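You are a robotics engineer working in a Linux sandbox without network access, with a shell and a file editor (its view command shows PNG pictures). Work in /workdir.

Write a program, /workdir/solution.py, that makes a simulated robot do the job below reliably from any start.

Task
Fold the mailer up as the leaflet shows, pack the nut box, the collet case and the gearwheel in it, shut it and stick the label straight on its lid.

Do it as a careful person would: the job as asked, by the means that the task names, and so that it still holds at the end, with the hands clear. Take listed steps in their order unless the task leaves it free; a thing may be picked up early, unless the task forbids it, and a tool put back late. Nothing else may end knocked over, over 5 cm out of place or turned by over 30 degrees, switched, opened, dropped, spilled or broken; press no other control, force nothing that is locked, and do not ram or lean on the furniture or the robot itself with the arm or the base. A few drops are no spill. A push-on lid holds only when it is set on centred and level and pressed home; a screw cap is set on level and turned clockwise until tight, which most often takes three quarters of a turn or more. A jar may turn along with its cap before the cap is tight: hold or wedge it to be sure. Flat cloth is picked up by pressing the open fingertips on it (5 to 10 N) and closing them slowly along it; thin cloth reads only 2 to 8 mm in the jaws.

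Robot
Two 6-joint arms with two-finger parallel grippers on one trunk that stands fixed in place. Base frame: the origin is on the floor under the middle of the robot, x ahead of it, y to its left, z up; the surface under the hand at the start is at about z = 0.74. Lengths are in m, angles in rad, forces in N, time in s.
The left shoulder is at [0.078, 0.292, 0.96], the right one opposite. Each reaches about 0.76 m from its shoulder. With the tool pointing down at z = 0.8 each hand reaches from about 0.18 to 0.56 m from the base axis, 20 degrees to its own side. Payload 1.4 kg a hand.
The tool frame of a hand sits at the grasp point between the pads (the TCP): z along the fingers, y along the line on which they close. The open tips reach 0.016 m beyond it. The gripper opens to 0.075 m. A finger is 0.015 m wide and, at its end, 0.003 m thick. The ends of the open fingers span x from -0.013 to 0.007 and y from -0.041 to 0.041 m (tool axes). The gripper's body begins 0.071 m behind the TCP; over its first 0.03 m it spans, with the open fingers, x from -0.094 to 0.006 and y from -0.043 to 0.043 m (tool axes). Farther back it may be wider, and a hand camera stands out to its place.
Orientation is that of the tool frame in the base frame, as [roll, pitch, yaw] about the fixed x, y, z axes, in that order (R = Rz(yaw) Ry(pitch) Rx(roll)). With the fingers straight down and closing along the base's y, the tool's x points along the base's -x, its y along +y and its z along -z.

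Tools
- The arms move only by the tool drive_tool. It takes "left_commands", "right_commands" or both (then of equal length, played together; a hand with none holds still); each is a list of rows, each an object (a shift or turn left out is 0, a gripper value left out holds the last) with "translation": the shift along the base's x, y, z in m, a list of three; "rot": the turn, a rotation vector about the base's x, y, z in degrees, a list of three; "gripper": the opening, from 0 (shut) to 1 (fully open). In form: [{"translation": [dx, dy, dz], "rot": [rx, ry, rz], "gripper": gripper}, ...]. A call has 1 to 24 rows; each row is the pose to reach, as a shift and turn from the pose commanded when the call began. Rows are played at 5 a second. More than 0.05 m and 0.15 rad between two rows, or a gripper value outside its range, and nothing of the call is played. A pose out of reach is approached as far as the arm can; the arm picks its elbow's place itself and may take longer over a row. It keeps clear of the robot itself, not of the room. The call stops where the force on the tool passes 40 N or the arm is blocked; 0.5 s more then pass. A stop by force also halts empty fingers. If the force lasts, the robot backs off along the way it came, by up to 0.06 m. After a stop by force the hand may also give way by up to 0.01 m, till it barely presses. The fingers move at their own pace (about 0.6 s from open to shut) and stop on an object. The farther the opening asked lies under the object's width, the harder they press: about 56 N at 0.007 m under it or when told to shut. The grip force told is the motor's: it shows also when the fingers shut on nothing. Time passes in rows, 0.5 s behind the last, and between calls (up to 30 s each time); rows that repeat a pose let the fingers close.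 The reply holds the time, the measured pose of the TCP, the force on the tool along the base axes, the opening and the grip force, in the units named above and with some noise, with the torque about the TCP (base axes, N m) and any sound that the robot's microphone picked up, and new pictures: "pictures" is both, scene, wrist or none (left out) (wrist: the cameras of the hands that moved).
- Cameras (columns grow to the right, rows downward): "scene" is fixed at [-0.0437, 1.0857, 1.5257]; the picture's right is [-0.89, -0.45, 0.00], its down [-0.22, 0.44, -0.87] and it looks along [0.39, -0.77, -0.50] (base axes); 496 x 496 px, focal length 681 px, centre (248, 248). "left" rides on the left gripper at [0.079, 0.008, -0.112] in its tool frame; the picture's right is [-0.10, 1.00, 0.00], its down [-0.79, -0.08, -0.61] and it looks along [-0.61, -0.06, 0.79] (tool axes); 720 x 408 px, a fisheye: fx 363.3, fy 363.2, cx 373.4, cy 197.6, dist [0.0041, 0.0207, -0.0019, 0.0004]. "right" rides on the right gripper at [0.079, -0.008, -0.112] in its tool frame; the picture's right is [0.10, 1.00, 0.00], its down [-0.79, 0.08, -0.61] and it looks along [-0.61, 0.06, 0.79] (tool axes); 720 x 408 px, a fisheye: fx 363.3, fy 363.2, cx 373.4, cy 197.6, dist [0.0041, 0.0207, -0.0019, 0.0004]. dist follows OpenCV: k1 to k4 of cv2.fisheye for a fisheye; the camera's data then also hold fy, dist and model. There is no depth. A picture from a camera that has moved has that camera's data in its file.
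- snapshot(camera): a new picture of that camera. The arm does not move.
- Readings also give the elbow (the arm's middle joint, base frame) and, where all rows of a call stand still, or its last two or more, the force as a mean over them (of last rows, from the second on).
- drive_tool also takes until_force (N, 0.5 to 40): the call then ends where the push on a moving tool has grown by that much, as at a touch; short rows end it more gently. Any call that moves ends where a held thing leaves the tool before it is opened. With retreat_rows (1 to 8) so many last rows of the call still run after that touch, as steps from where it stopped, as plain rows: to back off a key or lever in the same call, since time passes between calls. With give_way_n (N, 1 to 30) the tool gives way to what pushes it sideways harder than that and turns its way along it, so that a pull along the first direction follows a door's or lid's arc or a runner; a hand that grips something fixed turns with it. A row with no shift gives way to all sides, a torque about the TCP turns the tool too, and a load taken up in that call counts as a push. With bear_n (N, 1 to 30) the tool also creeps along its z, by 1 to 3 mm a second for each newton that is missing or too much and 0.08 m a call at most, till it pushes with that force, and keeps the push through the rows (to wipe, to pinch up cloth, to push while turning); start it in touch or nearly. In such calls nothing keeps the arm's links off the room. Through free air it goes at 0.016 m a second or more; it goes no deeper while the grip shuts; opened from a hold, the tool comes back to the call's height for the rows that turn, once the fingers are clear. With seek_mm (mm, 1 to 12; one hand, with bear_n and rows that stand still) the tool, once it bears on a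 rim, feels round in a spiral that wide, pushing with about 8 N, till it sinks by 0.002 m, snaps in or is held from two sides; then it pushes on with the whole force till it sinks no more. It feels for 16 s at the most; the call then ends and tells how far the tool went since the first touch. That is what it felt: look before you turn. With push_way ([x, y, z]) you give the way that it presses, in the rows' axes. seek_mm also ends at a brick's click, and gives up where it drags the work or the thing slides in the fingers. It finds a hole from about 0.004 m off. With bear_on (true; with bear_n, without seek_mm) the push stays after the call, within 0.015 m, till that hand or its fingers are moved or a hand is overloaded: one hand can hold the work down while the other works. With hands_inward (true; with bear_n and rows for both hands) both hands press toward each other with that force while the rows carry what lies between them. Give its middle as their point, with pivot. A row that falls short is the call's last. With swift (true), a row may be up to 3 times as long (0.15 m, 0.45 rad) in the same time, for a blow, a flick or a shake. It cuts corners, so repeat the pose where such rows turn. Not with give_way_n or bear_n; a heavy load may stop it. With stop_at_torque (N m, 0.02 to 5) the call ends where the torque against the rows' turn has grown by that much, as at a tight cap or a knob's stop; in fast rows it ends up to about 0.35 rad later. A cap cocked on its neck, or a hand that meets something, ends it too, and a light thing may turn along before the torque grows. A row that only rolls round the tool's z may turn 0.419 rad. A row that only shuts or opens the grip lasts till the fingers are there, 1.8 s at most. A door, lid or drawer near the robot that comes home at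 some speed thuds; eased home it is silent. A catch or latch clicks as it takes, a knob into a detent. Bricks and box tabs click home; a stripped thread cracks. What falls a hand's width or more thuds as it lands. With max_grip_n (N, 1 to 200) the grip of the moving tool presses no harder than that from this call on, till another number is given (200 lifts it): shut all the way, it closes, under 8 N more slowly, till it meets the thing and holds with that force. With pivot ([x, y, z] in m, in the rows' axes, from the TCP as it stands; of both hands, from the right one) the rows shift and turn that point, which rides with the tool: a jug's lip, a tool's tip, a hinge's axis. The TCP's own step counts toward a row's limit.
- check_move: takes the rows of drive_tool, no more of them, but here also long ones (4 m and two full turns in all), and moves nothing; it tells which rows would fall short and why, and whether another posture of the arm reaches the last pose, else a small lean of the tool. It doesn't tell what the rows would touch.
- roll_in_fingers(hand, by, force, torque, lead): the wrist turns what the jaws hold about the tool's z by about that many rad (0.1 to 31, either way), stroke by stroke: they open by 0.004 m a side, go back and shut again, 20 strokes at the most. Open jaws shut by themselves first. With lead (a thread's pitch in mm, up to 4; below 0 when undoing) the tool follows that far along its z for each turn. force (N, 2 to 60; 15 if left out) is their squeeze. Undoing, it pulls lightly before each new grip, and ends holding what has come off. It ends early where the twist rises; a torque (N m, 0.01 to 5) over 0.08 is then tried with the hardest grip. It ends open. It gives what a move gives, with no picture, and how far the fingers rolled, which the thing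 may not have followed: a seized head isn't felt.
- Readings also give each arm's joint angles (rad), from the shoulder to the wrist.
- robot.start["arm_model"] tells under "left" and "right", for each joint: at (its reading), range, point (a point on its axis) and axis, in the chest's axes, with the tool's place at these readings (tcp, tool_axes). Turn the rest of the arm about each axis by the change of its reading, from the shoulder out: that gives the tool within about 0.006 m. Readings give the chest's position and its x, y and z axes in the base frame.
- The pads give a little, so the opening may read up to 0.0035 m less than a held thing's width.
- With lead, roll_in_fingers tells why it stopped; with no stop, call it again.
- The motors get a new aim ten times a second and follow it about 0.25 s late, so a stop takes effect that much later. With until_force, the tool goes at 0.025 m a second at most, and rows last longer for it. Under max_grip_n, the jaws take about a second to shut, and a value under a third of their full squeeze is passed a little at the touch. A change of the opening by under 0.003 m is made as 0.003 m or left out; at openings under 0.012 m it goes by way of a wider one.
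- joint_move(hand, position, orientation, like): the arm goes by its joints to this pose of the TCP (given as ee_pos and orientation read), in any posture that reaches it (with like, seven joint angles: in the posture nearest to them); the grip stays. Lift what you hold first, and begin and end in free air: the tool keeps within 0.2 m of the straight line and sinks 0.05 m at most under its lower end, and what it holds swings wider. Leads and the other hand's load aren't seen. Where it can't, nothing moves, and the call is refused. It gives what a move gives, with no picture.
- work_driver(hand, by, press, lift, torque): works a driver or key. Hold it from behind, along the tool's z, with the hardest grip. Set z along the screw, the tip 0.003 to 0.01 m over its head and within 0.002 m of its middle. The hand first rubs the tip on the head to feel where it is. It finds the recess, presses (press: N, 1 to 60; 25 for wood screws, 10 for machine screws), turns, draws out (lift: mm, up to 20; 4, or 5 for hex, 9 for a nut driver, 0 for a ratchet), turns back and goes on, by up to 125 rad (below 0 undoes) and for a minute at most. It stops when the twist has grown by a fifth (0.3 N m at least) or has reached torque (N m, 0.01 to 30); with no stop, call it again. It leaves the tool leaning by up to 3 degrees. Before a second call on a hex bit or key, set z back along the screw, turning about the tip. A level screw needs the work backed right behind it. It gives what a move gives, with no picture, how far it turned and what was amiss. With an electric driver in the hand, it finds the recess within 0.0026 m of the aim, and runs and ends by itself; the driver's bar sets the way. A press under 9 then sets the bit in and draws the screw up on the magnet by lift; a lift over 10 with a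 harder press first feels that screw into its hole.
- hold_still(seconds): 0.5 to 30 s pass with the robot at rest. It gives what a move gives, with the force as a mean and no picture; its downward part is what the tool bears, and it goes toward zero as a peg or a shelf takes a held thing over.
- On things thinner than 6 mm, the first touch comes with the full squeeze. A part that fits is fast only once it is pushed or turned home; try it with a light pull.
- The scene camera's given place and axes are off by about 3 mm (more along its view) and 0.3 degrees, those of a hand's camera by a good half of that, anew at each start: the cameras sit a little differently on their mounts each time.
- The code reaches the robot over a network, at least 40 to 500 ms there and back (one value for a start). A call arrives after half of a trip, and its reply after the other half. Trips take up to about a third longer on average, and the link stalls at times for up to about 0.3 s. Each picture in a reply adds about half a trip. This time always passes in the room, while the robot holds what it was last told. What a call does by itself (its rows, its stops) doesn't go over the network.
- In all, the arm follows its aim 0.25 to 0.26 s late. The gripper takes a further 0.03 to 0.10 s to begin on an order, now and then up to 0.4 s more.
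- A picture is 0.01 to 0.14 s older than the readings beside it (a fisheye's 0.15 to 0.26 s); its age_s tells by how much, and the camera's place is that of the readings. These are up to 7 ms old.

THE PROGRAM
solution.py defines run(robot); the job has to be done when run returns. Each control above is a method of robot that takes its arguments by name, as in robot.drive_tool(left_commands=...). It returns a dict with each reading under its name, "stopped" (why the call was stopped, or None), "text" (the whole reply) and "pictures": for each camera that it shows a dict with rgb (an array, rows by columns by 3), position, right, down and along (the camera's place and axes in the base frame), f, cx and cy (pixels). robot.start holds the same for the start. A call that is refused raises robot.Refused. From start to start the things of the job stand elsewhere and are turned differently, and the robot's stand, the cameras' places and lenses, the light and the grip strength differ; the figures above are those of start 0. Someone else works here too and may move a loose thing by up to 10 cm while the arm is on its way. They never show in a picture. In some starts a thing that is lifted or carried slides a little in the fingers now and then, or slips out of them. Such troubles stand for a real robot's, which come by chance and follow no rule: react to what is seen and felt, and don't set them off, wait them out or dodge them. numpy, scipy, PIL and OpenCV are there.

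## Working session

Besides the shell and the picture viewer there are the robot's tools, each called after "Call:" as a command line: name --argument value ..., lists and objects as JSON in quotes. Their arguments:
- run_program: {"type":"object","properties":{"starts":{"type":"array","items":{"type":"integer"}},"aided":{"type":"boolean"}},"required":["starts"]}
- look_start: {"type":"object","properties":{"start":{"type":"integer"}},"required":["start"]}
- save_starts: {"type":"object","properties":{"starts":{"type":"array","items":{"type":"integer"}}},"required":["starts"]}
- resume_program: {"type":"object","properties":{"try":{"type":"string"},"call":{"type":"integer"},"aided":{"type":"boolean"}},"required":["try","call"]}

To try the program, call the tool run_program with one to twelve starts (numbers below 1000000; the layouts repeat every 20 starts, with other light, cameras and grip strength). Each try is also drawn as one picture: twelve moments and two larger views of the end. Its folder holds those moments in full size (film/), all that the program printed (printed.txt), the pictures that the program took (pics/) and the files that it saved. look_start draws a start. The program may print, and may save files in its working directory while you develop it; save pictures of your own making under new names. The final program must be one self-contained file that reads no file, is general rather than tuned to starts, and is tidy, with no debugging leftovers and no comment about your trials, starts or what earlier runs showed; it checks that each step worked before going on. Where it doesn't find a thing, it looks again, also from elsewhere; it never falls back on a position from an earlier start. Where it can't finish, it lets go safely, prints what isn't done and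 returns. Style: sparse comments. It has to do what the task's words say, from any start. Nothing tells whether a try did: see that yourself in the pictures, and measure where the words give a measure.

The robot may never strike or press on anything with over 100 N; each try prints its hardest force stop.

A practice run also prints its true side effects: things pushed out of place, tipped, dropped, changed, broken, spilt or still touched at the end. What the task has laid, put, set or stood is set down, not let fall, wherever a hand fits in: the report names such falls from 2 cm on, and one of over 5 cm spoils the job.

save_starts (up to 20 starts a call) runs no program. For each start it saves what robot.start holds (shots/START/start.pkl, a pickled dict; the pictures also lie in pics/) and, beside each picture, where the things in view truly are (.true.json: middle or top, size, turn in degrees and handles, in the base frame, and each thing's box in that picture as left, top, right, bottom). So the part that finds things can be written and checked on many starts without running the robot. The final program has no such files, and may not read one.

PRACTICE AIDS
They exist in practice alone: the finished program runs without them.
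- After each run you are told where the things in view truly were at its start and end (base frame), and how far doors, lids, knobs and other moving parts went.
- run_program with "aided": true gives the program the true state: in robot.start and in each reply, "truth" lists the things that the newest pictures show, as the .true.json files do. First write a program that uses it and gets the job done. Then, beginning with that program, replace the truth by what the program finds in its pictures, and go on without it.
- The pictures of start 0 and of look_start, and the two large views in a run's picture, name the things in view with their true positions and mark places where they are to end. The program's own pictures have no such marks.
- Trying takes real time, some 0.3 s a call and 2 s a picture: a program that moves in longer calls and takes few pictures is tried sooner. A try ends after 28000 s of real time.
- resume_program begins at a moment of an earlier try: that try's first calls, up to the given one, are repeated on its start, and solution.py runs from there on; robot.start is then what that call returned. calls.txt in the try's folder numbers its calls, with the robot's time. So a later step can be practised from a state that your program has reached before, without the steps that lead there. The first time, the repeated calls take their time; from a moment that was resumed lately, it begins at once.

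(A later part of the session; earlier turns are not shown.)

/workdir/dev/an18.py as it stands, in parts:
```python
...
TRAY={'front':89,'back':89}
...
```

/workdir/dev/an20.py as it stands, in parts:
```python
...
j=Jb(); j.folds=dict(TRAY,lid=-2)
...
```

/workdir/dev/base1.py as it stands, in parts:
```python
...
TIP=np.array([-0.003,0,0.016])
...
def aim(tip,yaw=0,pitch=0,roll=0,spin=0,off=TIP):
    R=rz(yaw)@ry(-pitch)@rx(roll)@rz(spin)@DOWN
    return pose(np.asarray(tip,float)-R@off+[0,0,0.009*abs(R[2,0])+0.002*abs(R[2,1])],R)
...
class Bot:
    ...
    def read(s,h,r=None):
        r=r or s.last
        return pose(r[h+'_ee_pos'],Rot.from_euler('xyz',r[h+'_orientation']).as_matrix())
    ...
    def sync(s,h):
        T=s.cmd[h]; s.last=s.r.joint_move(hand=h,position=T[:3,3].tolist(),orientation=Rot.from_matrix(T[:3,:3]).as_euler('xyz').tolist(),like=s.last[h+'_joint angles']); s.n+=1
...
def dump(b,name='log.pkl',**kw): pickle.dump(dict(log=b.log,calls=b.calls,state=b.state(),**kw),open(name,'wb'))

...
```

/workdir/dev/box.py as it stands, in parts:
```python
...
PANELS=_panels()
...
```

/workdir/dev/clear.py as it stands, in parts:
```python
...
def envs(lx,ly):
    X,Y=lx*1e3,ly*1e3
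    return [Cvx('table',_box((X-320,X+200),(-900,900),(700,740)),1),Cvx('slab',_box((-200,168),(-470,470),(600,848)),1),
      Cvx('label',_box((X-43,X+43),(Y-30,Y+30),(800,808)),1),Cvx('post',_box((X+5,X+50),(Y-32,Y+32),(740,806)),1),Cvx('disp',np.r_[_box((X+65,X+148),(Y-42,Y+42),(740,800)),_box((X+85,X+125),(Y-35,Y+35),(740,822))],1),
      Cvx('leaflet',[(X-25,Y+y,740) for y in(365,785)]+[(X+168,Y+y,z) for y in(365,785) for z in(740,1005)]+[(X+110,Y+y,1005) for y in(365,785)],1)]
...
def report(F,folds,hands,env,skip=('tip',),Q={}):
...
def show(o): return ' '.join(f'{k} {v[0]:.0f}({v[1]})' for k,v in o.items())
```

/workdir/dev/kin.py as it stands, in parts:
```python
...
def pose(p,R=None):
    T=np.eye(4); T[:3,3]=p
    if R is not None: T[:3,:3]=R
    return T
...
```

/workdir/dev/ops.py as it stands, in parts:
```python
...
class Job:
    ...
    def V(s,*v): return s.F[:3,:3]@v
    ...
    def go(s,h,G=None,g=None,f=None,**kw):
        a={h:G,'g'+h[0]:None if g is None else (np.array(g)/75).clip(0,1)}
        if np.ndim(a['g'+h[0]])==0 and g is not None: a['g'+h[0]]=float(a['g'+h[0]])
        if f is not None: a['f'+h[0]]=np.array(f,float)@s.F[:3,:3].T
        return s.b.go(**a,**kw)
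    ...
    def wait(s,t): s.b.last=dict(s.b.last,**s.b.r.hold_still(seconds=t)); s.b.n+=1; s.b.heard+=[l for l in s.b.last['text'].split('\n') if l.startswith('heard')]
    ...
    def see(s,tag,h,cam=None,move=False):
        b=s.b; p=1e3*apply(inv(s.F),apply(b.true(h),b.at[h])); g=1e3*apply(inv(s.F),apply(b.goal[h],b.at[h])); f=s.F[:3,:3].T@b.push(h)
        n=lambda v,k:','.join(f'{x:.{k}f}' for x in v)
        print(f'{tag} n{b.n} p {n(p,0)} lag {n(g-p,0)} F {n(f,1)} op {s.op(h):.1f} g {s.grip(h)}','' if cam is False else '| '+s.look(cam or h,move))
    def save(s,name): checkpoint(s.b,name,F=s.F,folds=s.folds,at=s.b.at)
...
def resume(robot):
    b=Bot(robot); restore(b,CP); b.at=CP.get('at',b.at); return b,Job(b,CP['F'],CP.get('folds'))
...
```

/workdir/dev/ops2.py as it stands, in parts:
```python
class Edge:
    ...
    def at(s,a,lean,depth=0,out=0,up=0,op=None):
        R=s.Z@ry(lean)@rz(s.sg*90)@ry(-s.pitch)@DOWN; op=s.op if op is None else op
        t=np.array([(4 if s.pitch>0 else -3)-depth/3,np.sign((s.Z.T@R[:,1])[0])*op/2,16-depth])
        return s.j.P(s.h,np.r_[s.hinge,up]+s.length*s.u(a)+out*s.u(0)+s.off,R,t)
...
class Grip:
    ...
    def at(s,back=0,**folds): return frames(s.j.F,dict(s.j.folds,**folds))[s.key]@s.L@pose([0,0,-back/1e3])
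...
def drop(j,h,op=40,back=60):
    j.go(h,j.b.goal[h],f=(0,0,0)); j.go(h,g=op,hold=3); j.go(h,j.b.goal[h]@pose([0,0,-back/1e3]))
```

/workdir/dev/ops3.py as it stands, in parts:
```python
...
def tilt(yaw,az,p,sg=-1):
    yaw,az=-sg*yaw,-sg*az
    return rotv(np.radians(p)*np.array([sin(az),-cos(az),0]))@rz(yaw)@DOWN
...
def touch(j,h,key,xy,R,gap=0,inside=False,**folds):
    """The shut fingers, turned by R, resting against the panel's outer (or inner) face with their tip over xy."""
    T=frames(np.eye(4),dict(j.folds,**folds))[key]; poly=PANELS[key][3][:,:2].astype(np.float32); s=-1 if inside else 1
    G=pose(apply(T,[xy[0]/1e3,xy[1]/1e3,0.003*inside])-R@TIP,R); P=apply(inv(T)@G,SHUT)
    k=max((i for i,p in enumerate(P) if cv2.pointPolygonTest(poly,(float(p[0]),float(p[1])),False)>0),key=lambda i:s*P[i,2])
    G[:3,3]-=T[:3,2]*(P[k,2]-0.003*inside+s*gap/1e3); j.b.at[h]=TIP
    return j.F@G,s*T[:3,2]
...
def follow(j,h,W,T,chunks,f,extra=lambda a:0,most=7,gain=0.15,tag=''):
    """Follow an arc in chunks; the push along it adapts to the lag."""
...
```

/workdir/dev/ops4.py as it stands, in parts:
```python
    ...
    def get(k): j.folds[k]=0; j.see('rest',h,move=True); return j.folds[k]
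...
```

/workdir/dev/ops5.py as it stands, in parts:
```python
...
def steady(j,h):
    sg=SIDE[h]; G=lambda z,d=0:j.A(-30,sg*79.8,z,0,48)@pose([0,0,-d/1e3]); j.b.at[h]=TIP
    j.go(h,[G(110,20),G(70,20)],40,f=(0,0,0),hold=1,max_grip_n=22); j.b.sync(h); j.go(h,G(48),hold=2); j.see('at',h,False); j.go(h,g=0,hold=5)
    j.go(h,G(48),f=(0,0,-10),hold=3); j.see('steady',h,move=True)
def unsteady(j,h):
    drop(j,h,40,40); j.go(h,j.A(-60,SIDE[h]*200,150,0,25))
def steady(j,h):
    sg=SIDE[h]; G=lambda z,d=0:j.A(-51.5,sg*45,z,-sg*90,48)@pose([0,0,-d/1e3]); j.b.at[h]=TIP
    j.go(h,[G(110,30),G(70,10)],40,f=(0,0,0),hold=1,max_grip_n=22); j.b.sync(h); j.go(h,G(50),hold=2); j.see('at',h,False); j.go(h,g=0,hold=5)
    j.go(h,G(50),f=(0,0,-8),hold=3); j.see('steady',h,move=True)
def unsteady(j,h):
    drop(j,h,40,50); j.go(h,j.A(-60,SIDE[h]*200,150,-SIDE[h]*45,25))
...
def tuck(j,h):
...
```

```bash
cd /workdir/dev; cat ops4.py ops5.py e18.py; cat tools.py clear.py; cat an21.py an20.py an18.py
```

```text
RAIL=np.array([4,0,-65.]); UP=np.array([0,0,1.])
def swing(j,h,hinge,az,length,a0,top,pitch,lean,f0,wait=2,deep=22,most=7,rest=None):
    """Shut fingers take a panel by its free edge and push it round."""
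    e=Edge(j,h,hinge,az,length,pitch); T=lambda a:e.u(a+90); flat=a0<6; d0=min(length*sin(a0)+1.5,deep); down=-3.*UP*(d0<deep)
    def W(a,out=0,up=0):
        l=lean(a); d=d0; e.length=length
        if a>103-l: e.length-=d; d=0
        return e.at(a,l,d,out,up,-6-0.38*d)
    out=5 if flat else 10
    j.go(h,[W(a0,out+4,45),W(a0,out,5)],0,f=(0,0,0),hold=1,max_grip_n=20)
    if d0<deep: j.go(h,W(a0,out),f=down,hold=1,step=0.001); e.zero(UP)
    j.go(h,[W(a0,out-1),W(a0,2)],f=e.force(0,5 if flat else 3.5)+down*0.6,hold=2,step=0.0015); j.see('contact',h,False)
    if flat: e.zero(e.u(0))
    A=[a0,a0+2,a0+5]+list(np.arange(a0+10,top-2,5))+[top]; C=[A[:5]]+[A[i:i+4] for i in range(5,len(A),4)]
    follow(j,h,W,T,C,f0,lambda a:e.force(a,np.interp(a,[a0,45,65],[5 if flat else 3.5,2,0])),most)
    j.see('top',h); j.wait(wait)
    a=rest or top*0.62-14; j.go(h,[W(x) for x in np.linspace(top,a,6)],f=[(0,0,0)])
    j.go(h,[W(a,10,3),W(a,20,50)],hold=1)
def hold_wall(j,h,force=20):
    sg=SIDE[h]; G=lambda z:j.P(h,(-24,sg*80,z),ry(-41)@DOWN,RAIL)
    j.go(h,G(74),30,hold=1,max_grip_n=22); j.go(h,G(69),f=(0,0,-4),step=0.001); j.go(h,g=0,hold=5)
    j.b.twist[h]=j.V(sg*0.7,0,0); j.go(h,G(68),f=(2,0,-force),hold=5); j.held=np.array([-10,sg*80.]); j.see('holder',h)
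def side(j,h):
    sg=SIDE[h]; n='RL'[sg>0]
    def get(k): j.folds[k]=0; j.see('rest',h,move=True); return j.folds[k]
    a=j.folds.get('inner'+n,0)
    if a<10: pry(j,h,(-33,sg*153.5),sg*90,64.6,10); a=get('inner'+n); assert a>8
    swing(j,h,(-25,sg*155.1),sg*90,63,a+1,170,21,lambda a:np.interp(a,[90,150],[25,10]),1.2,6,18); assert get('inner'+n)>70; j.save('n1')
    swing(j,h,(-28,sg*83.2),sg*90,72.5,1,52,21,lambda a:18,2.5); a=get('outer'+n); assert a>8
    swing(j,h,(-28,sg*83.2),sg*90,72.5,a+1,92,21,lambda a:25,2.5,6,24); assert get('outer'+n)>35; j.save('n2')
def latch(j,h):
    sg=SIDE[h]; b=j.b; G=lambda z,y=82:j.P(h,(-24,sg*y,z),ry(-41)@DOWN,RAIL); b.heard.clear()
    j.go(h,j.P(h,(4,sg*76,40),ry(-38)@DOWN,np.array([4,0,16.])),30,f=(0,0,0),hold=1,max_grip_n=4); j.see('a',h)
    j.go(h,G(79,80),hold=1,step=0.006); j.go(h,g=21,hold=3); j.see('b',h)
    j.go(h,G(71),f=(0,0,-4),step=0.001,hold=1); j.go(h,G(70),f=(3,0,-18),hold=4); j.go(h,g=10,hold=6); j.see('in',h)
    for f in(27,30,32,34,34):
        j.go(h,G(70),f=(f/5,0,-f),hold=4); j.wait(2); j.see(f'{f} {b.last[h+"_wrist_force"]}',h)
        if not b.heard: j.go(h,g=20,hold=4); j.wait(2); j.see('open',h)
        if not b.heard: j.go(h,g=10,hold=6); j.see('in',h)
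        if b.heard: break
    j.go(h,G(76),f=(0,0,0),hold=3); j.go(h,g=30,hold=3); j.see('free',h)
    return bool(b.heard)
def pry(j,h,hinge,az,length,pitch,top=50,lean=12,push=7):
    """The pad of the open gripper lifts a flat panel by friction on its edge."""
    e=Edge(j,h,hinge,az,length,pitch); down=-4*UP; W=lambda a,out=0,up=0:e.at(a,lean,0,out,up)
    j.go(h,[W(0,9,50),W(0,6,6)],e.op,f=(0,0,0),hold=1,max_grip_n=40)
    j.go(h,W(0,6),f=down,hold=1,step=0.001); e.zero(UP)
    j.go(h,[W(0,4),W(0,1)],f=e.force(0,push)+down,hold=3,step=0.0015); j.see('contact',h,False); e.zero(e.u(0))
    A=[0,1,3,6]+list(range(10,top+1,5))
    j.go(h,[W(a) for a in A],f=[e.force(a,push,1+a/40) for a in A],hold=1); ok=j.grip(h)>0.6; j.see('top',h)
    if ok: j.wait(2)
    j.go(h,W(top),f=(0,0,0),hold=1)
    j.go(h,[W(a,2+3*k) for k,a in enumerate(np.linspace(top,top*0.5,5))]+[W(top/2,20,35)],hold=1)
    return ok
def pack(j,xy,yaw,y,width):
    b=j.b; h='left'; b.at[h]=TIP; P=lambda z:aim([xy[0],xy[1],0.74+z/1e3],yaw,35)
    j.go(h,[pose([0,0,0.1])@P(40),P(40)],62,f=(0,0,0),hold=1,max_grip_n=20); j.go(h,P(7),hold=2,step=0.01); j.go(h,g=0,hold=6); j.see('got',h,False)
    roll=np.sign(y)*12; W=lambda z,x=-1:j.A(x,y,z,0,35,-roll*-1)
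    up=pose([0,0,0.13])@P(7); j.go(h,[P(40),up,j.A(-25,150,125,0,35),j.A(-20,y,110,0,35),W(85,-10),W(60),W(17)],hold=2,step=0.025); j.see('in',h)
    j.go(h,g=j.op(h)+9,hold=3); j.go(h,[W(60),W(85,-10),j.A(-20,y,110,0,35),j.A(-25,150,125,0,35)],step=0.025); j.see('out',h,'scene',True)
    print([(t['name'],np.round(1e3*apply(inv(j.F),t['centre'])),t['tilt']) for t in b.last['truth'] if t['name'] in('nut box','collet case','gearwheel')])
def wing(j,h,top=168):
    sg=SIDE[h]; key='wing'+'RL'[sg>0]; w0=j.folds.get(key,0)
    R=lambda w:tilt(*[np.interp(w,[45,90,130,150],v) for v in([80,70,55,45],[80,70,55,45],[42,45,53,57])],sg)
    W=lambda w,gap=0:touch(j,h,key,(116.5+52,sg*(72.5+40)),R(w),gap,**{key:w,'lid':0})
    G=W(w0,12)[0]; j.go(h,[pose(j.V(0,sg*0.06,0.03))@G,G],0,f=(0,0,0),hold=1,max_grip_n=20); j.see('by',h)
    for A in([w0,15,30,45],[60,75,90],[105,120,135],[150,160,top]):
        j.go(h,[W(w)[0] for w in A],f=[W(w)[1]*(0.5+w/150) for w in A],step=0.01,hold=1); j.see(f' {A[-1]}',h,'scene')
    j.wait(5); j.see('held',h)
    j.go(h,[W(w)[0] for w in(150,130,110,95,80)]+[W(75,8)[0]],f=[(0,0,0)],step=0.02)
    j.go(h,pose(j.V(-0.03,sg*0.06,0.03))@j.b.goal[h],hold=1); j.see('rest',h,move=True)
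def flap(j,h,top=118):
    sg=SIDE[h]; L0=j.folds.get('lid',0); a0=j.folds.get('flap',0)
    def W(a,up=0):
        T=frames(np.eye(4),dict(j.folds,lid=np.interp(a,[a0,a0+30],[L0,8]),flap=a))['flap']; p=apply(T,[0.275-np.interp(a,[60,110],[0,0.004]),sg*0.02,0.0015-np.interp(a,[0,80],[0,0.0015])])*1e3
        d=np.array([51.5,p[1],66.5])-p; d/=np.linalg.norm(d)
        return j.P(h,p+[0,0,up],ry(-np.interp(a,[0,60],[15,28]))@rx(-sg*10)@DOWN,np.array([-2.5,0,16])),d
    j.go(h,[pose(j.V(-0.05,0,0))@W(a0,25)[0],W(a0,20)[0],W(a0,6)[0]],0,f=(0,0,0),hold=1); j.see('by',h)
    j.go(h,W(a0)[0],f=(0,0,-2),hold=1,step=0.002); j.see('on',h)
    for A in([5,10,15,20,25,30],[40,50,60],[70,80,90],[100,110,top]):
        j.go(h,[W(a)[0] for a in A],f=[W(a)[1]*np.interp(a,[20,70],[3,1.8]) for a in A],step=0.006,hold=1); j.see(f' {A[-1]}',h,'scene')
    j.wait(6); j.see('held',h)
    j.go(h,[W(a)[0] for a in(100,80,65)]+[W(60,25)[0]],f=[(0,0,0)],step=0.02,hold=1); j.see('rest',h,'scene',True)
def steady(j,h):
    sg=SIDE[h]; G=lambda z,d=0:j.A(-30,sg*79.8,z,0,48)@pose([0,0,-d/1e3]); j.b.at[h]=TIP
    j.go(h,[G(110,20),G(70,20)],40,f=(0,0,0),hold=1,max_grip_n=22); j.b.sync(h); j.go(h,G(48),hold=2); j.see('at',h,False); j.go(h,g=0,hold=5)
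    j.go(h,G(48),f=(0,0,-10),hold=3); j.see('steady',h,move=True)
def unsteady(j,h):
    drop(j,h,40,40); j.go(h,j.A(-60,SIDE[h]*200,150,0,25))
def steady(j,h):
    sg=SIDE[h]; G=lambda z,d=0:j.A(-51.5,sg*45,z,-sg*90,48)@pose([0,0,-d/1e3]); j.b.at[h]=TIP
    j.go(h,[G(110,30),G(70,10)],40,f=(0,0,0),hold=1,max_grip_n=22); j.b.sync(h); j.go(h,G(50),hold=2); j.see('at',h,False); j.go(h,g=0,hold=5)
    j.go(h,G(50),f=(0,0,-8),hold=3); j.see('steady',h,move=True)
def unsteady(j,h):
    drop(j,h,40,50); j.go(h,j.A(-60,SIDE[h]*200,150,-SIDE[h]*45,25))
def wing(j,h,top=168):
    sg=SIDE[h]; key='wing'+'RL'[sg>0]; w0=j.folds.get(key,0)
    R=lambda w:tilt(*[np.interp(w,[0,45,90,130,150],v) for v in([88,80,70,55,45],[88,80,70,55,45],[42,42,45,53,57])],sg)
    W=lambda w,gap=0:touch(j,h,key,(116.5+52,sg*(72.5+43)),R(w),gap,**{key:w,'lid':np.interp(w,[0,20,90,130],[0,4,3,-2])})
    G=W(w0,12)[0]; j.go(h,[pose(j.V(0,sg*0.06,0.03))@G,G],0,f=(0,0,0),hold=1,max_grip_n=20); j.see('by',h)
    A=[w0]+list(np.arange(w0+5,top-5,10))+[top]
    follow(j,h,lambda w:W(w)[0],lambda w:W(w)[1],[A[:3]]+[A[i:i+3] for i in range(3,len(A),3)],2.0,most=5)
    j.wait(5); j.see('held',h)
    j.go(h,[W(w)[0] for w in(150,130,110,95,80)]+[W(75,8)[0]],f=[(0,0,0)],step=0.02)
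    j.go(h,pose(j.V(-0.03,sg*0.06,0.03))@j.b.goal[h],hold=1); j.see('rest',h,move=True)
def flap(j,h,top=104):
    sg=SIDE[h]; deep=16
    def W(a,L=0,out=0):
        T=frames(np.eye(4),dict(j.folds,lid=L,flap=a))['flap']; t=min(a+L,50); z=np.array([sin(t)*cos(58),-sg*sin(58),-cos(t)*cos(58)])
        n=T[:3,2]; tau=math.asin(n@z); y=n-(n@z)*z; y*=-sg/np.linalg.norm(y); R=np.c_[np.cross(y,z),y,z]; j.b.at[h]=np.array([-0.003,0,0.016-deep/2e3])
        return j.F@pose(apply(T,[0.2155+0.022,sg*(0.068-deep/2e3),0.0015])-R@j.b.at[h]-z*out/1e3,R),max(0,2+deep*1.15*math.sin(abs(tau)))*(abs(tau)>0.02),n
    a0=j.folds.get('flap',0); L0=j.folds.get('lid',0)
    j.go(h,[W(a0,L0,80)[0],W(a0,L0,40)[0]],40,f=(0,0,0),hold=1,max_grip_n=20); j.go(h,W(a0,L0)[0],hold=2); j.see('at',h); j.go(h,g=0,hold=5); j.see('grab',h,False)
    for A in([10,20,30,40,50],[60,70,80],[88,96,top]):
        K=[W(a) for a in A]; j.go(h,[k[0] for k in K],[k[1] for k in K],turn=0.2,hold=2); j.see(f' {A[-1]}',h,'scene')
    j.wait(6); j.see('held',h)
    j.go(h,[W(a)[0] for a in(85,70,58)],16); j.go(h,g=30,hold=2); j.go(h,W(58,0,50)[0],hold=1); j.see('rest',h,move=True)
def tuck(j,h):
    sg=SIDE[h]; r=42; y=sg*8
    def W(L,a,op=None,lean=None,rear=False,up=0):
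        T=frames(np.eye(4),dict(j.folds,lid=L,flap=a)); A=1e3*apply(T['flap'],[0.2155+r/1e3,y/1e3,0]); B=1e3*apply(T['lid'],[0.2155-r/1e3,y/1e3,0])
        if lean is None: lean=math.degrees(math.atan2(B[2]-A[2],B[0]-A[0]))
        if op is None: op=np.linalg.norm(A-B)
        R=ry(-lean)@rz(-sg*90)@ry(-40)@DOWN; s=np.sign(R[0,1])*(1 if rear else -1)
        return j.P(h,(B if rear else A)+[0,0,up],R,np.array([4,s*op/2,16.])),op
    def do(K,tag,**kw):
        P=[];O=[]; A,a=j.b.goal[h],j.op(h)
        for B,c in K:
            m=max(steps(A,B,0.006,0.1),int(abs(c-a)/8)+1); P+=[lerp(A,B,i/m) for i in range(1,m+1)]; O+=list(np.linspace(a,c,m+1)[1:]); A,a=B,c
        j.go(h,P,O,hold=2,**kw); j.see(tag,h,'scene'); print('    ',j.look(h,False))
    a0=j.folds['flap']; G=W(0,a0,72,0,up=12)[0]
    j.go(h,[pose(j.V(-0.03,sg*0.06,0.02))@G,G],72,f=(0,0,0),hold=1,max_grip_n=20); j.see('by',h)
    do([W(2,a0,72,0),W(6,75,72,0),W(8,95,72,0)],'95',f=(0.3,0,-1.5))
    do([W(12,118,66,0),W(22,118,55,0),W(32,118)],'118',f=(0,0,-1.2))
    do([W(42,118),W(52,118)],'52',f=(-0.3,0,-1.5))
    do([W(58,116),W(65,114)],'65',f=(-0.3,0,-1.8))
    j.save('s')
    do([W(68,100,72,20,True),W(78,95,74,5,True),W(90,90,74,0,True)],'shut',f=(0,0,-3))
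    do([W(90,90,74,0,True)],'press',f=(0,0,-8))
    do([W(90,90,74,0,True,30)],'off',f=(0,0,0))
def play(j,h,K,step=0.006,**kw):
    P=[];O=[]; A,a=j.b.goal[h],j.op(h)
    for B,c in K:
        m=max(steps(A,B,step,0.1),int(abs(c-a)/8)+1); P+=[lerp(A,B,i/m) for i in range(1,m+1)]; O+=list(np.linspace(a,c,m+1)[1:]); A,a=B,c
    j.go(h,P,O,**kw)
def flap(j,h,top=128):
    sg=SIDE[h]
    def W(a,L=0,op=3,r=42,out=0,gap=0):
        T=frames(np.eye(4),dict(j.folds,lid=L,flap=a))['flap']; R=ry(-min(a+L,52))@rz(-sg*90)@ry(-40)@DOWN
        p=1e3*apply(T,[0.2155+r/1e3,sg*0.02,-gap/1e3])
        return j.P(h,p-out*R[:,2],R,np.array([0,np.sign(R[0,1])*op/2,16.]))
    a0=j.folds.get('flap',0); L0=j.folds.get('lid',0)
    j.go(h,[W(a0,L0,40,out=70,gap=18),W(a0,L0,40,out=35,gap=18)],40,f=(0,0,0),hold=1,max_grip_n=15); j.go(h,W(a0,L0,40,gap=18),hold=2); j.see('at',h); j.go(h,g=0,hold=5); j.see('grab',h,False)
    j.go(h,[W(a) for a in(10,20,30,40,52)],hold=1); j.see(' 52',h,'scene')
    n=lambda a:np.array([-cos(a),0,-sin(a)]); F=lambda a:1.5*n(a)+0.6*n(a+90)
    play(j,h,[(W(55,0,20),20),(W(65,0,45),45),(W(80,0,60,43),60)],f=F(65),hold=1); j.see(' 80',h,'scene')
    play(j,h,[(W(90,0,60,44),60),(W(105,0,60,45),60)],f=F(95),hold=1); j.see(' 105',h,'scene')
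    play(j,h,[(W(115,0,60,45),60),(W(top,0,60,45),60)],f=1.8*n(top),hold=2); j.see(' top',h,'scene')
    j.wait(6); j.see('held',h)
    j.go(h,[W(a,0,60,48) for a in(110,90,70)]+[W(62,0,60,48,30,5)],f=[(0,0,0)],hold=1); j.see('rest',h,'scene',True)
Job.quiet=[k for k in PANELS if k not in('lid','flap','wingL','wingR')]
def run(robot):
    b,j=resume(robot)
    try:
        unsteady(j,'right'); flap(j,'left'); j.save('r'); tuck(j,'left'); j.save('t')
    finally: dump(b)
import json,pickle,glob,sys
exec(open('/workdir/dev/kin.py').read()); exec(open('/workdir/dev/cam.py').read())
np.set_printoptions(suppress=True,precision=4,linewidth=200)
def load(f):
    p=json.load(open(f[:-4]+'.json')); p['rgb']=cv2.imread(f)[...,::-1].copy(); return p
def save(n,im): cv2.imwrite('/workdir/v/'+n,np.ascontiguousarray(im[...,::-1]))
S0=pickle.load(open('/workdir/shots/0/start.pkl','rb'))
CH={h:Chain(S0['arm_model'][h],np.array(S0['chest position'])) for h in('left','right')}
exec(open('/workdir/dev/box.py').read()); exec(open('/workdir/dev/clear.py').read())
TIP=np.array([-0.003,0,0.016])
def aim(tip,yaw=0,pitch=0,roll=0,spin=0,off=TIP):
    R=rz(yaw)@ry(-pitch)@rx(roll)@rz(spin)@DOWN
    return pose(np.asarray(tip,float)-R@off+[0,0,0.009*abs(R[2,0])+0.002*abs(R[2,1])],R)
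from scipy.spatial import ConvexHull
import itertools
def _box(x,y,z): return np.array(list(itertools.product(x,y,z)),float)
def _cyl(c,r,z): return np.array([(c+r*math.cos(a),r*math.sin(a),k) for a in np.arange(8)*math.pi/4+math.pi/8 for k in z])
class Cvx:
    def __init__(s,name,V,step=0.007):
        s.name=name; s.V=np.array(V)/1e3; H=ConvexHull(s.V); s.E=np.unique(np.round(H.equations,6),axis=0); P=[]
        for t in H.simplices:
            a,b,c=s.V[t]; n=int(max(np.linalg.norm(a-b),np.linalg.norm(a-c),np.linalg.norm(b-c))/step)+1
            P+=[a+(b-a)*i/n+(c-a)*j/n for i in range(n+1) for j in range(n+1-i)]
        P=np.array(P); s.P=P[np.unique(np.round(P/step*1.5),axis=0,return_index=True)[1]]; s.P=np.r_[s.P,s.V]
    def d(s,P): return (P@s.E[:,:3].T+s.E[:,3]).max(1)
def _fing(sg):
    sec=lambda z,x,t:[(a,sg*b,z) for a in(x,4) for b in(0,t)]
    return [Cvx('tip',sec(16,-9,3)+sec(0,-22,6),0.004),Cvx('fing',sec(0,-22,6)+sec(-20,-42,10),0.005),Cvx('fing2',sec(-20,-42,10)+sec(-44,-75,17)),Cvx('root',_box((-97,5),(0,sg*29),(-62,-44)))]
FING={sg:_fing(sg) for sg in(1,-1)}
BODY=[Cvx('rail',_box((-94,8),(-44,44),(-84,-58))),Cvx('motor',np.r_[_cyl(-44,33,(-84,-175)),_box((-94,-75),(-15,15),(-84,-108))],0.01),Cvx('stalk',_box((-15,80),(-12,12),(-135,-118)),0.01),Cvx('cam',_box((66,100),(-22,22),(-136,-102))),Cvx('wrist',_box((-84,-4),(-45,45),(-275,-175)),0.015)]
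def pieces(T,op): return [(c,T@pose([0,sg*op/2,0])) for sg in(1,-1) for c in FING[sg]]+[(c,T) for c in BODY]
def cloud(pc): return np.concatenate([apply(T,c.P) for c,T in pc])
def dist(pc,P,skip=()):
    best=(9,None,0)
    for c,T in pc:
        if c.name in skip: continue
        d=c.d(apply(inv(T),P)); i=d.argmin()
        if d[i]<best[0]: best=(d[i],c.name,i)
    return best
def _grid(poly):
    g=np.array(list(itertools.product(np.arange(-0.3,0.3,0.006),repeat=2)),np.float32); pl=poly[:,:2].astype(np.float32)
    lo,hi=pl.min(0),pl.max(0); g=g[((g>=lo)&(g<=hi)).all(1)]
    g=[p for p in g if cv2.pointPolygonTest(pl,(float(p[0]),float(p[1])),False)>0]
    for a,b in zip(pl,np.roll(pl,1,0)): g+=list(np.linspace(a,b,int(np.linalg.norm(a-b)/0.004)+2))
    return np.c_[np.array(g),np.full(len(g),0.0015)]
GRID={k:_grid(v[3]) for k,v in PANELS.items()}
def envs(lx,ly):
    X,Y=lx*1e3,ly*1e3
    return [Cvx('table',_box((X-320,X+200),(-900,900),(700,740)),1),Cvx('slab',_box((-200,168),(-470,470),(600,848)),1),
      Cvx('label',_box((X-43,X+43),(Y-30,Y+30),(800,808)),1),Cvx('post',_box((X+5,X+50),(Y-32,Y+32),(740,806)),1),Cvx('disp',np.r_[_box((X+65,X+148),(Y-42,Y+42),(740,800)),_box((X+85,X+125),(Y-35,Y+35),(740,822))],1),
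      Cvx('leaflet',[(X-25,Y+y,740) for y in(365,785)]+[(X+168,Y+y,z) for y in(365,785) for z in(740,1005)]+[(X+110,Y+y,1005) for y in(365,785)],1)]
def margin(ch,T,q):
    q,e=ch.ik(T,q,80)
    m=np.minimum(q-ch.lim[:,0],ch.lim[:,1]-q)*[1,1,1,1,1,1]; pass
    return (m.min() if e<5e-4 else -e*10),int(m.argmin()),q
def draw(items,name='a.png',c=(0.35,0,0.82),sc=1100,W=470):
    out=[]
    for ax in([[0,-1,0],[-1,0,0]],[[0,-1,0],[0,0,-1]],[[1,0,0],[0,0,-1]]):
        im=np.full((W,W,3),255,np.uint8); px=lambda P:np.int32((np.asarray(P)-c)@np.array(ax).T*sc+W/2)
        for P,col,hull in items:
            u=px(P); cv2.polylines(im,[cv2.convexHull(u) if hull else u],True,col,1,cv2.LINE_AA)
        out.append(im)
    return np.hstack(out)
def scene_items(F,folds,hands,env=[]):
    T=frames(F,folds); it=[(apply(T[k],v[3]),(190,120,30),0) for k,v in PANELS.items()]+[(c.V,(0,150,0),1) for c in env]
    for h,(G,op) in hands.items(): it+=[(apply(T,c.V),(200,0,0) if h=='left' else (0,0,200),1) for c,T in pieces(G,op)]
    return it
def report(F,folds,hands,env,skip=('tip',),Q={}):
    T=frames(F,folds); names=np.concatenate([[k]*len(g) for k,g in GRID.items()]); B=np.concatenate([apply(T[k],g) for k,g in GRID.items()])
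    pc={h:pieces(*v) for h,v in hands.items()}; o={}
    for h in pc:
        d,n,i=dist(pc[h],B,skip); o[h[0]+'box']=(d*1e3-1.5,f'{n}-{names[i]}')
        P=cloud([c for c in pc[h] if c[0].name not in('tip','fing')]); d,n,i=dist([(c,np.eye(4)) for c in env],P); o[h[0]+'env']=(d*1e3,n)
        m,j,q=margin(CH[h],hands[h][0],Q.get(h,CH[h].q0)); o[h[0]+'ik']=(math.degrees(m),f'j{j+1}')
    if len(pc)==2:
        d,n,i=dist(pc['left'],cloud(pc['right'])); o['hh']=(d*1e3,n)
    return o
def show(o): return ' '.join(f'{k} {v[0]:.0f}({v[1]})' for k,v in o.items())
exec(open('an20.py').read().split("for p in(28")[0])
h,sg='left',1; key='wingL'
def ev(w,Y,p,sp,s,d,phi=100):
    R=tilt(Y+sp,Y,p,sg); worst=99; tag=''
    j.folds=dict(TRAY,lid=-3,flap=phi,wingR=0); j.F=np.eye(4)
    G,n=touch(j,h,key,(116.5+s,sg*(72.5+d)),R,**{key:w})
    T=frames(np.eye(4),dict(j.folds,**{key:w})); pc=pieces(G,0)
    for k in('lid','flap','topL','front','wingL'):
        dd,nm,i=dist(pc,apply(T[k],GRID[k]),('tip','fing') if k=='wingL' else ())
        dd=dd*1e3-1.5+(5 if k in('wingL','lid') else 0)
        if dd<worst: worst,tag=dd,nm+'-'+k
    if worst<0: return worst,tag
    for yc in(-0.15,0.15):
        F=pose([0.365,yc,0.74]); m,k,q=margin(CH[h],F@G,CH[h].q0); m=math.degrees(m)
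        if m<worst: worst,tag=m,f'j{k+1}'
    dd,nm,i=dist([(envs(0.5,0)[1],np.eye(4))],cloud(pieces(F@G,0)))
    if dd*1e3<worst: worst,tag=dd*1e3,'slab'
    return worst,tag
for s,d in((34,38),):
  for w in(90,125,165):
    o=[(ev(w,Y,p,sp,s,d),Y,p,sp) for Y in(15,30,45,60,75) for p in(45,53,60) for sp in(-90,-60,0,40,65,90)]
    print(s,d,w,[(round(a[0][0]),a[0][1],*a[1:]) for a in sorted(o,reverse=True)[:9]])
exec(open('an18.py').read().split("if __name__")[0])
src=open('ops3.py').read(); exec(src[src.index('def tilt'):src.index('def ear(')])
class B: at={}
class Jb: b=B()
j=Jb(); j.folds=dict(TRAY,lid=-2)
F=j.F=pose([0.365,-0.06,0.74]); env=envs(0.56,-0.28)
for p in(28,32,36):
  for x in(-8,-3,2):
    print('place',p,x,[show({k:v for k,v in report(F,j.folds,{'left':(F@aim(np.array([x,y,9])/1e3,0,p,r),0.046)},env).items() if k!='lenv'}) for y,r in((0,0),(44,12),(-44,-12))])
for h,sg in(('left',1),('right',-1)):
  for yc in(-0.15,0.05):
    F=j.F=pose([0.365,yc,0.74]); env=envs(0.46,yc-0.23); key='wing'+'RL'[sg>0]
    for w,Y,p in((0,80,40),(45,80,42),(90,70,45),(130,55,52),(150,45,55),(170,45,55)):
        G,n=touch(j,h,key,(116.5+55,sg*(72.5+42)),tilt(Y,Y,p,sg),**{key:w}); print(h,yc,w,show(report(F,dict(j.folds,**{key:w}),{h:(G,0)},env,skip=('tip','fing'))),np.round(1e3*apply(inv(F)@G,TIP)))
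exec(open('tools.py').read())
def sin(a): return math.sin(math.radians(a))
def cos(a): return math.cos(math.radians(a))
TRAY={'front':89,'back':89}
for n in 'LR': TRAY.update({'front ear'+n:90,'back ear'+n:90,'outer'+n:90,'top'+n:90,'inner'+n:90})
def flapgrip(F,h,phi,d,L=0,r=38,deep=16,flip=1):
    sg=1 if h=='left' else -1
    z=np.array([-cos(d),-sg*sin(d),0]); y=np.array([0,0,sg*flip*1.]); R=np.c_[np.cross(y,z),y,z]
    return frames(F,dict(TRAY,lid=L,flap=phi))['flap']@pose(np.array([0.2155+r/1e3,sg*(0.068-deep/1e3),0.0015])-R@TIP,R)
if __name__=='__main__':
  for h in('left','right'):
    for yc in(-0.15,-0.05,0.05):
      for flip in(1,-1):
        for d in(45,60,75):
            F=pose([0.365,yc,0.74]); o=[]; q=CH[h].q0
            for phi in(0,30,60,90,120,150):
                G=flapgrip(F,h,phi,d,flip=flip); m,k,q=margin(CH[h],G,q); o.append(f'{math.degrees(m):4.0f}j{k+1}')
            print(h,yc,flip,d,' '.join(o),np.round(flapgrip(F,h,0,d,flip=flip)[:3,0],1))
```

```bash
cd /workdir/dev; sed -i 's/ops5.py cp.py/ops5.py ops6.py cp.py/' mk
cat > ops6.py <<'E'
def hold_wing(j,h):
    sg=SIDE[h]; G=lambda d=0:j.A(50,sg*98,122,-sg*90,50)@pose([0,0,-d/1e3]); j.b.at[h]=TIP
    j.go(h,G(70),50,f=(0,0,0),hold=1,max_grip_n=22); j.b.sync(h); j.go(h,G(),hold=2); j.see('at',h); j.go(h,g=0,hold=5)
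    j.go(h,G(),f=(0,0,-5),hold=3); j.see('wing held',h,move=True)
def flap_pose(j,h,a,gap=0):
    Y=25; R=tilt(np.interp(a,[0,90],[5,Y]),np.interp(a,[0,90],[5,Y]),np.interp(a,[0,60,110,150],[30,26,36,52]),SIDE[h])
    return touch(j,h,'flap',(215.5+np.interp(a,[0,40,90],[36,42,46]),0),R,gap,flap=a,lid=1)
def flap(j,h,top=168):
    W=lambda a,gap=0:flap_pose(j,h,a,gap); a0=j.folds.get('flap',0)
    G=W(a0,14)[0]; A=pose([0,0,0.04])@G
    j.go(h,[pose(j.V(-0.09,0,0))@A,A,G],0,f=(0,0,0),hold=1,max_grip_n=20); j.see('by',h)
    A=[a0]+list(np.arange(a0+5,top-5,10))+[top]
    follow(j,h,lambda w:W(w)[0],lambda w:W(w)[1],[A[:3]]+[A[i:i+3] for i in range(3,len(A),3)],1.8,most=5)
    j.wait(5); j.see('held',h,'scene')
    j.go(h,[W(w)[0] for w in(150,130,110,95,80)]+[W(75,8)[0]],f=[(0,0,0)],step=0.02)
    j.go(h,pose(j.V(-0.08,SIDE[h]*0.03,0.0))@j.b.goal[h],hold=1); j.see('rest',h,move=True)
def wing_pose(j,h,w,gap=0):
    sg=SIDE[h]; key='wing'+'RL'[sg>0]; Y=np.interp(w,[0,60,90],[92,85,75]); R=tilt(Y-np.interp(w,[0,80],[40,90]),Y,np.interp(w,[0,70],[50,60]),sg)
    return touch(j,h,key,(116.5+np.interp(w,[0,60],[42,34]),sg*(72.5+38)),R,gap,**{key:w,'lid':np.interp(w,[0,20,90,130],[0,4,3,-2])})
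E
cat > an22.py <<'E'
exec(open('an20.py').read().split("for p in(28")[0])
SIDE={'left':1,'right':-1}
exec(open('ops6.py').read())
for yc in(-0.15,-0.05,0.05):
    F=j.F=pose([0.365,yc,0.74]); env=envs(0.46,yc-0.23)
    H=F@aim(np.array([50,98,122])/1e3,-90,50)
    for a in(0,30,60,90,120,145,168):
        j.folds=dict(TRAY); G,n=flap_pose(j,'right',a)
        if a==0: print('up',show(report(F,dict(TRAY,flap=a),{'right':(pose([0.014,0,0.04])@G,0)},env)))
        print(yc,a,show(report(F,dict(TRAY,flap=a,lid=1),{'right':(G,0),'left':(H,0.003)},env,skip=('tip','fing'))))
for h in SIDE:
  for yc in(-0.15,0.05):
    F=j.F=pose([0.365,yc,0.74]); env=envs(0.46,yc-0.23)
    for w in(0,30,60,90,125,165):
        j.folds=dict(TRAY,flap=100); G,n=wing_pose(j,h,w)
        print(h,yc,w,show(report(F,dict(j.folds,**{'wing'+h[0].upper():w}),{h:(G,0)},env,skip=('tip','fing'))))
E
python3 an22.py
```

```text
up rbox 27(fing-flap) renv 102(leaflet) rik 39(j4)
-0.15 0 rbox 2(fing2-flap) renv 101(leaflet) rik 48(j4) lbox 4(fing2-wingL) lenv 55(leaflet) lik 49(j5) hh 44(fing2)
-0.15 30 rbox 14(fing2-flap) renv 118(leaflet) rik 46(j4) lbox 4(fing2-wingL) lenv 55(leaflet) lik 49(j5) hh 39(fing2)
-0.15 60 rbox 21(fing2-flap) renv 126(leaflet) rik 47(j4) lbox 4(fing2-wingL) lenv 55(leaflet) lik 49(j5) hh 35(fing2)
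-0.15 90 rbox 24(fing2-flap) renv 108(slab) rik 51(j3) lbox 4(fing2-wingL) lenv 55(leaflet) lik 49(j5) hh 38(fing2)
-0.15 120 rbox 26(fing2-flap) renv 62(slab) rik 38(j3) lbox 4(fing2-wingL) lenv 55(leaflet) lik 49(j5) hh 31(root)
-0.15 145 rbox 25(fing2-flap) renv 46(slab) rik 27(j3) lbox 4(fing2-wingL) lenv 55(leaflet) lik 49(j5) hh 32(root)
-0.15 168 rbox 13(fing2-lid) renv 60(slab) rik 27(j3) lbox 4(fing2-wingL) lenv 55(leaflet) lik 49(j5) hh 34(root)
up rbox 27(fing-flap) renv 102(leaflet) rik 32(j4)
-0.05 0 rbox 2(fing2-flap) renv 101(leaflet) rik 42(j4) lbox 4(fing2-wingL) lenv 55(leaflet) lik 42(j5) hh 44(fing2)
-0.05 30 rbox 14(fing2-flap) renv 118(leaflet) rik 42(j4) lbox 4(fing2-wingL) lenv 55(leaflet) lik 42(j5) hh 39(fing2)
-0.05 60 rbox 21(fing2-flap) renv 126(leaflet) rik 43(j4) lbox 4(fing2-wingL) lenv 55(leaflet) lik 42(j5) hh 35(fing2)
-0.05 90 rbox 24(fing2-flap) renv 108(slab) rik 59(j4) lbox 4(fing2-wingL) lenv 55(leaflet) lik 42(j5) hh 38(fing2)
-0.05 120 rbox 26(fing2-flap) renv 62(slab) rik 51(j3) lbox 4(fing2-wingL) lenv 55(leaflet) lik 42(j5) hh 31(root)
-0.05 145 rbox 25(fing2-flap) renv 46(slab) rik 40(j3) lbox 4(fing2-wingL) lenv 55(leaflet) lik 42(j5) hh 32(root)
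-0.05 168 rbox 13(fing2-lid) renv 60(slab) rik 39(j3) lbox 4(fing2-wingL) lenv 55(leaflet) lik 42(j5) hh 34(root)
up rbox 27(fing-flap) renv 102(leaflet) rik 13(j4)
0.05 0 rbox 2(fing2-flap) renv 101(leaflet) rik 28(j4) lbox 4(fing2-wingL) lenv 55(leaflet) lik 38(j6) hh 44(fing2)
0.05 30 rbox 14(fing2-flap) renv 118(leaflet) rik 31(j4) lbox 4(fing2-wingL) lenv 55(leaflet) lik 38(j6) hh 39(fing2)
0.05 60 rbox 21(fing2-flap) renv 126(leaflet) rik 34(j4) lbox 4(fing2-wingL) lenv 55(leaflet) lik 38(j6) hh 35(fing2)
0.05 90 rbox 24(fing2-flap) renv 108(slab) rik 52(j4) lbox 4(fing2-wingL) lenv 55(leaflet) lik 38(j6) hh 38(fing2)
0.05 120 rbox 26(fing2-flap) renv 62(slab) rik 70(j4) lbox 4(fing2-wingL) lenv 55(leaflet) lik 38(j6) hh 31(root)
0.05 145 rbox 25(fing2-flap) renv 46(slab) rik 59(j3) lbox 4(fing2-wingL) lenv 55(leaflet) lik 38(j6) hh 32(root)
0.05 168 rbox 13(fing2-lid) renv 60(slab) rik 58(j3) lbox 4(fing2-wingL) lenv 55(leaflet) lik 38(j6) hh 34(root)
left -0.15 0 lbox 5(fing2-wingL) lenv 7(leaflet) lik 45(j5)
left -0.15 30 lbox 10(fing2-wingL) lenv 10(leaflet) lik 43(j5)
left -0.15 60 lbox 17(fing2-wingL) lenv 15(leaflet) lik 43(j5)
left -0.15 90 lbox 21(fing2-wingL) lenv 32(leaflet) lik 52(j6)
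left -0.15 125 lbox 13(fing2-lid) lenv 27(leaflet) lik 50(j6)
left -0.15 165 lbox 1(fing2-lid) lenv 22(leaflet) lik 50(j6)
left 0.05 0 lbox 5(fing2-wingL) lenv 7(leaflet) lik 38(j5)
left 0.05 30 lbox 10(fing2-wingL) lenv 10(leaflet) lik 34(j5)
left 0.05 60 lbox 17(fing2-wingL) lenv 15(leaflet) lik 30(j5)
left 0.05 90 lbox 21(fing2-wingL) lenv 32(leaflet) lik 32(j5)
left 0.05 125 lbox 13(fing2-lid) lenv 27(leaflet) lik 34(j5)
left 0.05 165 lbox 1(fing2-lid) lenv 22(leaflet) lik 35(j5)
right -0.15 0 rbox 5(fing2-wingR) renv 45(label) rik 19(j4)
right -0.15 30 rbox 10(fing2-wingR) renv 44(label) rik 24(j4)
right -0.15 60 rbox 17(fing2-wingR) renv 33(label) rik 31(j5)
right -0.15 90 rbox 21(fing2-wingR) renv 30(label) rik 28(j5)
right -0.15 125 rbox 13(fing2-lid) renv 35(label) rik 28(j5)
right -0.15 165 rbox 1(fing2-lid) renv 41(post) rik 28(j5)
right 0.05 0 rbox 5(fing2-wingR) renv 45(label) rik 40(j5)
right 0.05 30 rbox 10(fing2-wingR) renv 44(label) rik 37(j5)
right 0.05 60 rbox 17(fing2-wingR) renv 33(label) rik 35(j5)
right 0.05 90 rbox 21(fing2-wingR) renv 30(label) rik 42(j5)
right 0.05 125 rbox 13(fing2-lid) renv 35(label) rik 44(j5)
right 0.05 165 rbox 1(fing2-lid) renv 41(post) rik 46(j5)
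```

```bash
cd /workdir/dev; cat >> ops6.py <<'E'
def wing(j,h,top=166):
    sg=SIDE[h]; key='wing'+'RL'[sg>0]; w0=j.folds.get(key,0); W=lambda w,gap=0:wing_pose(j,h,w,gap)
    G=W(w0,12)[0]; j.go(h,[pose(j.V(0,sg*0.06,0.03))@G,G],0,f=(0,0,0),hold=1,max_grip_n=20); j.see('by',h)
    A=[w0]+list(np.arange(w0+5,top-5,10))+[top]
    follow(j,h,lambda w:W(w)[0],lambda w:W(w)[1],[A[:3]]+[A[i:i+3] for i in range(3,len(A),3)],2.2,most=6)
    j.wait(5); j.see('held',h,'scene')
    j.go(h,[W(w)[0] for w in(150,130,110,95,80)]+[W(75,8)[0]],f=[(0,0,0)],step=0.02)
    j.go(h,pose(j.V(-0.03,sg*0.06,0.03))@j.b.goal[h],hold=1); j.see('rest',h,move=True)
def home(j,h): j.go(h,j.A(-60,SIDE[h]*200,150,-SIDE[h]*45,25))
E
cat > e19.py <<'E'
Job.quiet=[k for k in PANELS if k not in('lid','flap','wingL','wingR')]
def run(robot):
    b,j=resume(robot)
    try:
        home(j,'right'); b.sync('right'); hold_wing(j,'left'); flap(j,'right'); drop(j,'left',40,60); j.see('free','left',move=True); j.save('q')
        home(j,'right'); steady(j,'right'); wing(j,'left'); unsteady(j,'right'); home(j,'left'); steady(j,'left'); wing(j,'right'); unsteady(j,'left'); home(j,'right'); j.save('r'); tuck(j,'left'); j.save('t')
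    finally: dump(b)
E
./mk ../runs/082_start9/cp_p.pkl e19.py; cat pr m.py
```

```text
#!/bin/bash
# short view of the newest run's print-out
d=$(ls -d /workdir/runs/*/ | tail -1); echo $d; sed 's/ rot \[[^]]*\]//; s/  */ /g; s/\[ /[/g; s/ op 0.0 g [0-9.]*//' $d/printed.txt | grep -v -E '^ (File|~|\^|got =|return )' | cut -c1-${1:-200}
import sys,cv2,numpy as np
# m.py out cols scale files...
out,cols,sc=sys.argv[1],int(sys.argv[2]),float(sys.argv[3])
ims=[]
for f in sys.argv[4:]:
    im=cv2.imread(f)
    if im is None: continue
    im=cv2.resize(im,None,fx=sc,fy=sc,interpolation=cv2.INTER_CUBIC if sc>1 else cv2.INTER_AREA)
    cv2.putText(im,f.split('/')[-1][:-4],(4,14),0,0.5,(0,255,255),1); ims.append(im)
H=max(i.shape[0] for i in ims);W=max(i.shape[1] for i in ims)
rows=(len(ims)+cols-1)//cols
o=np.zeros((rows*H,cols*W,3),np.uint8)
for k,i in enumerate(ims): o[k//cols*H:k//cols*H+i.shape[0],k%cols*W:k%cols*W+i.shape[1]]=i
cv2.imwrite(out,o)
```

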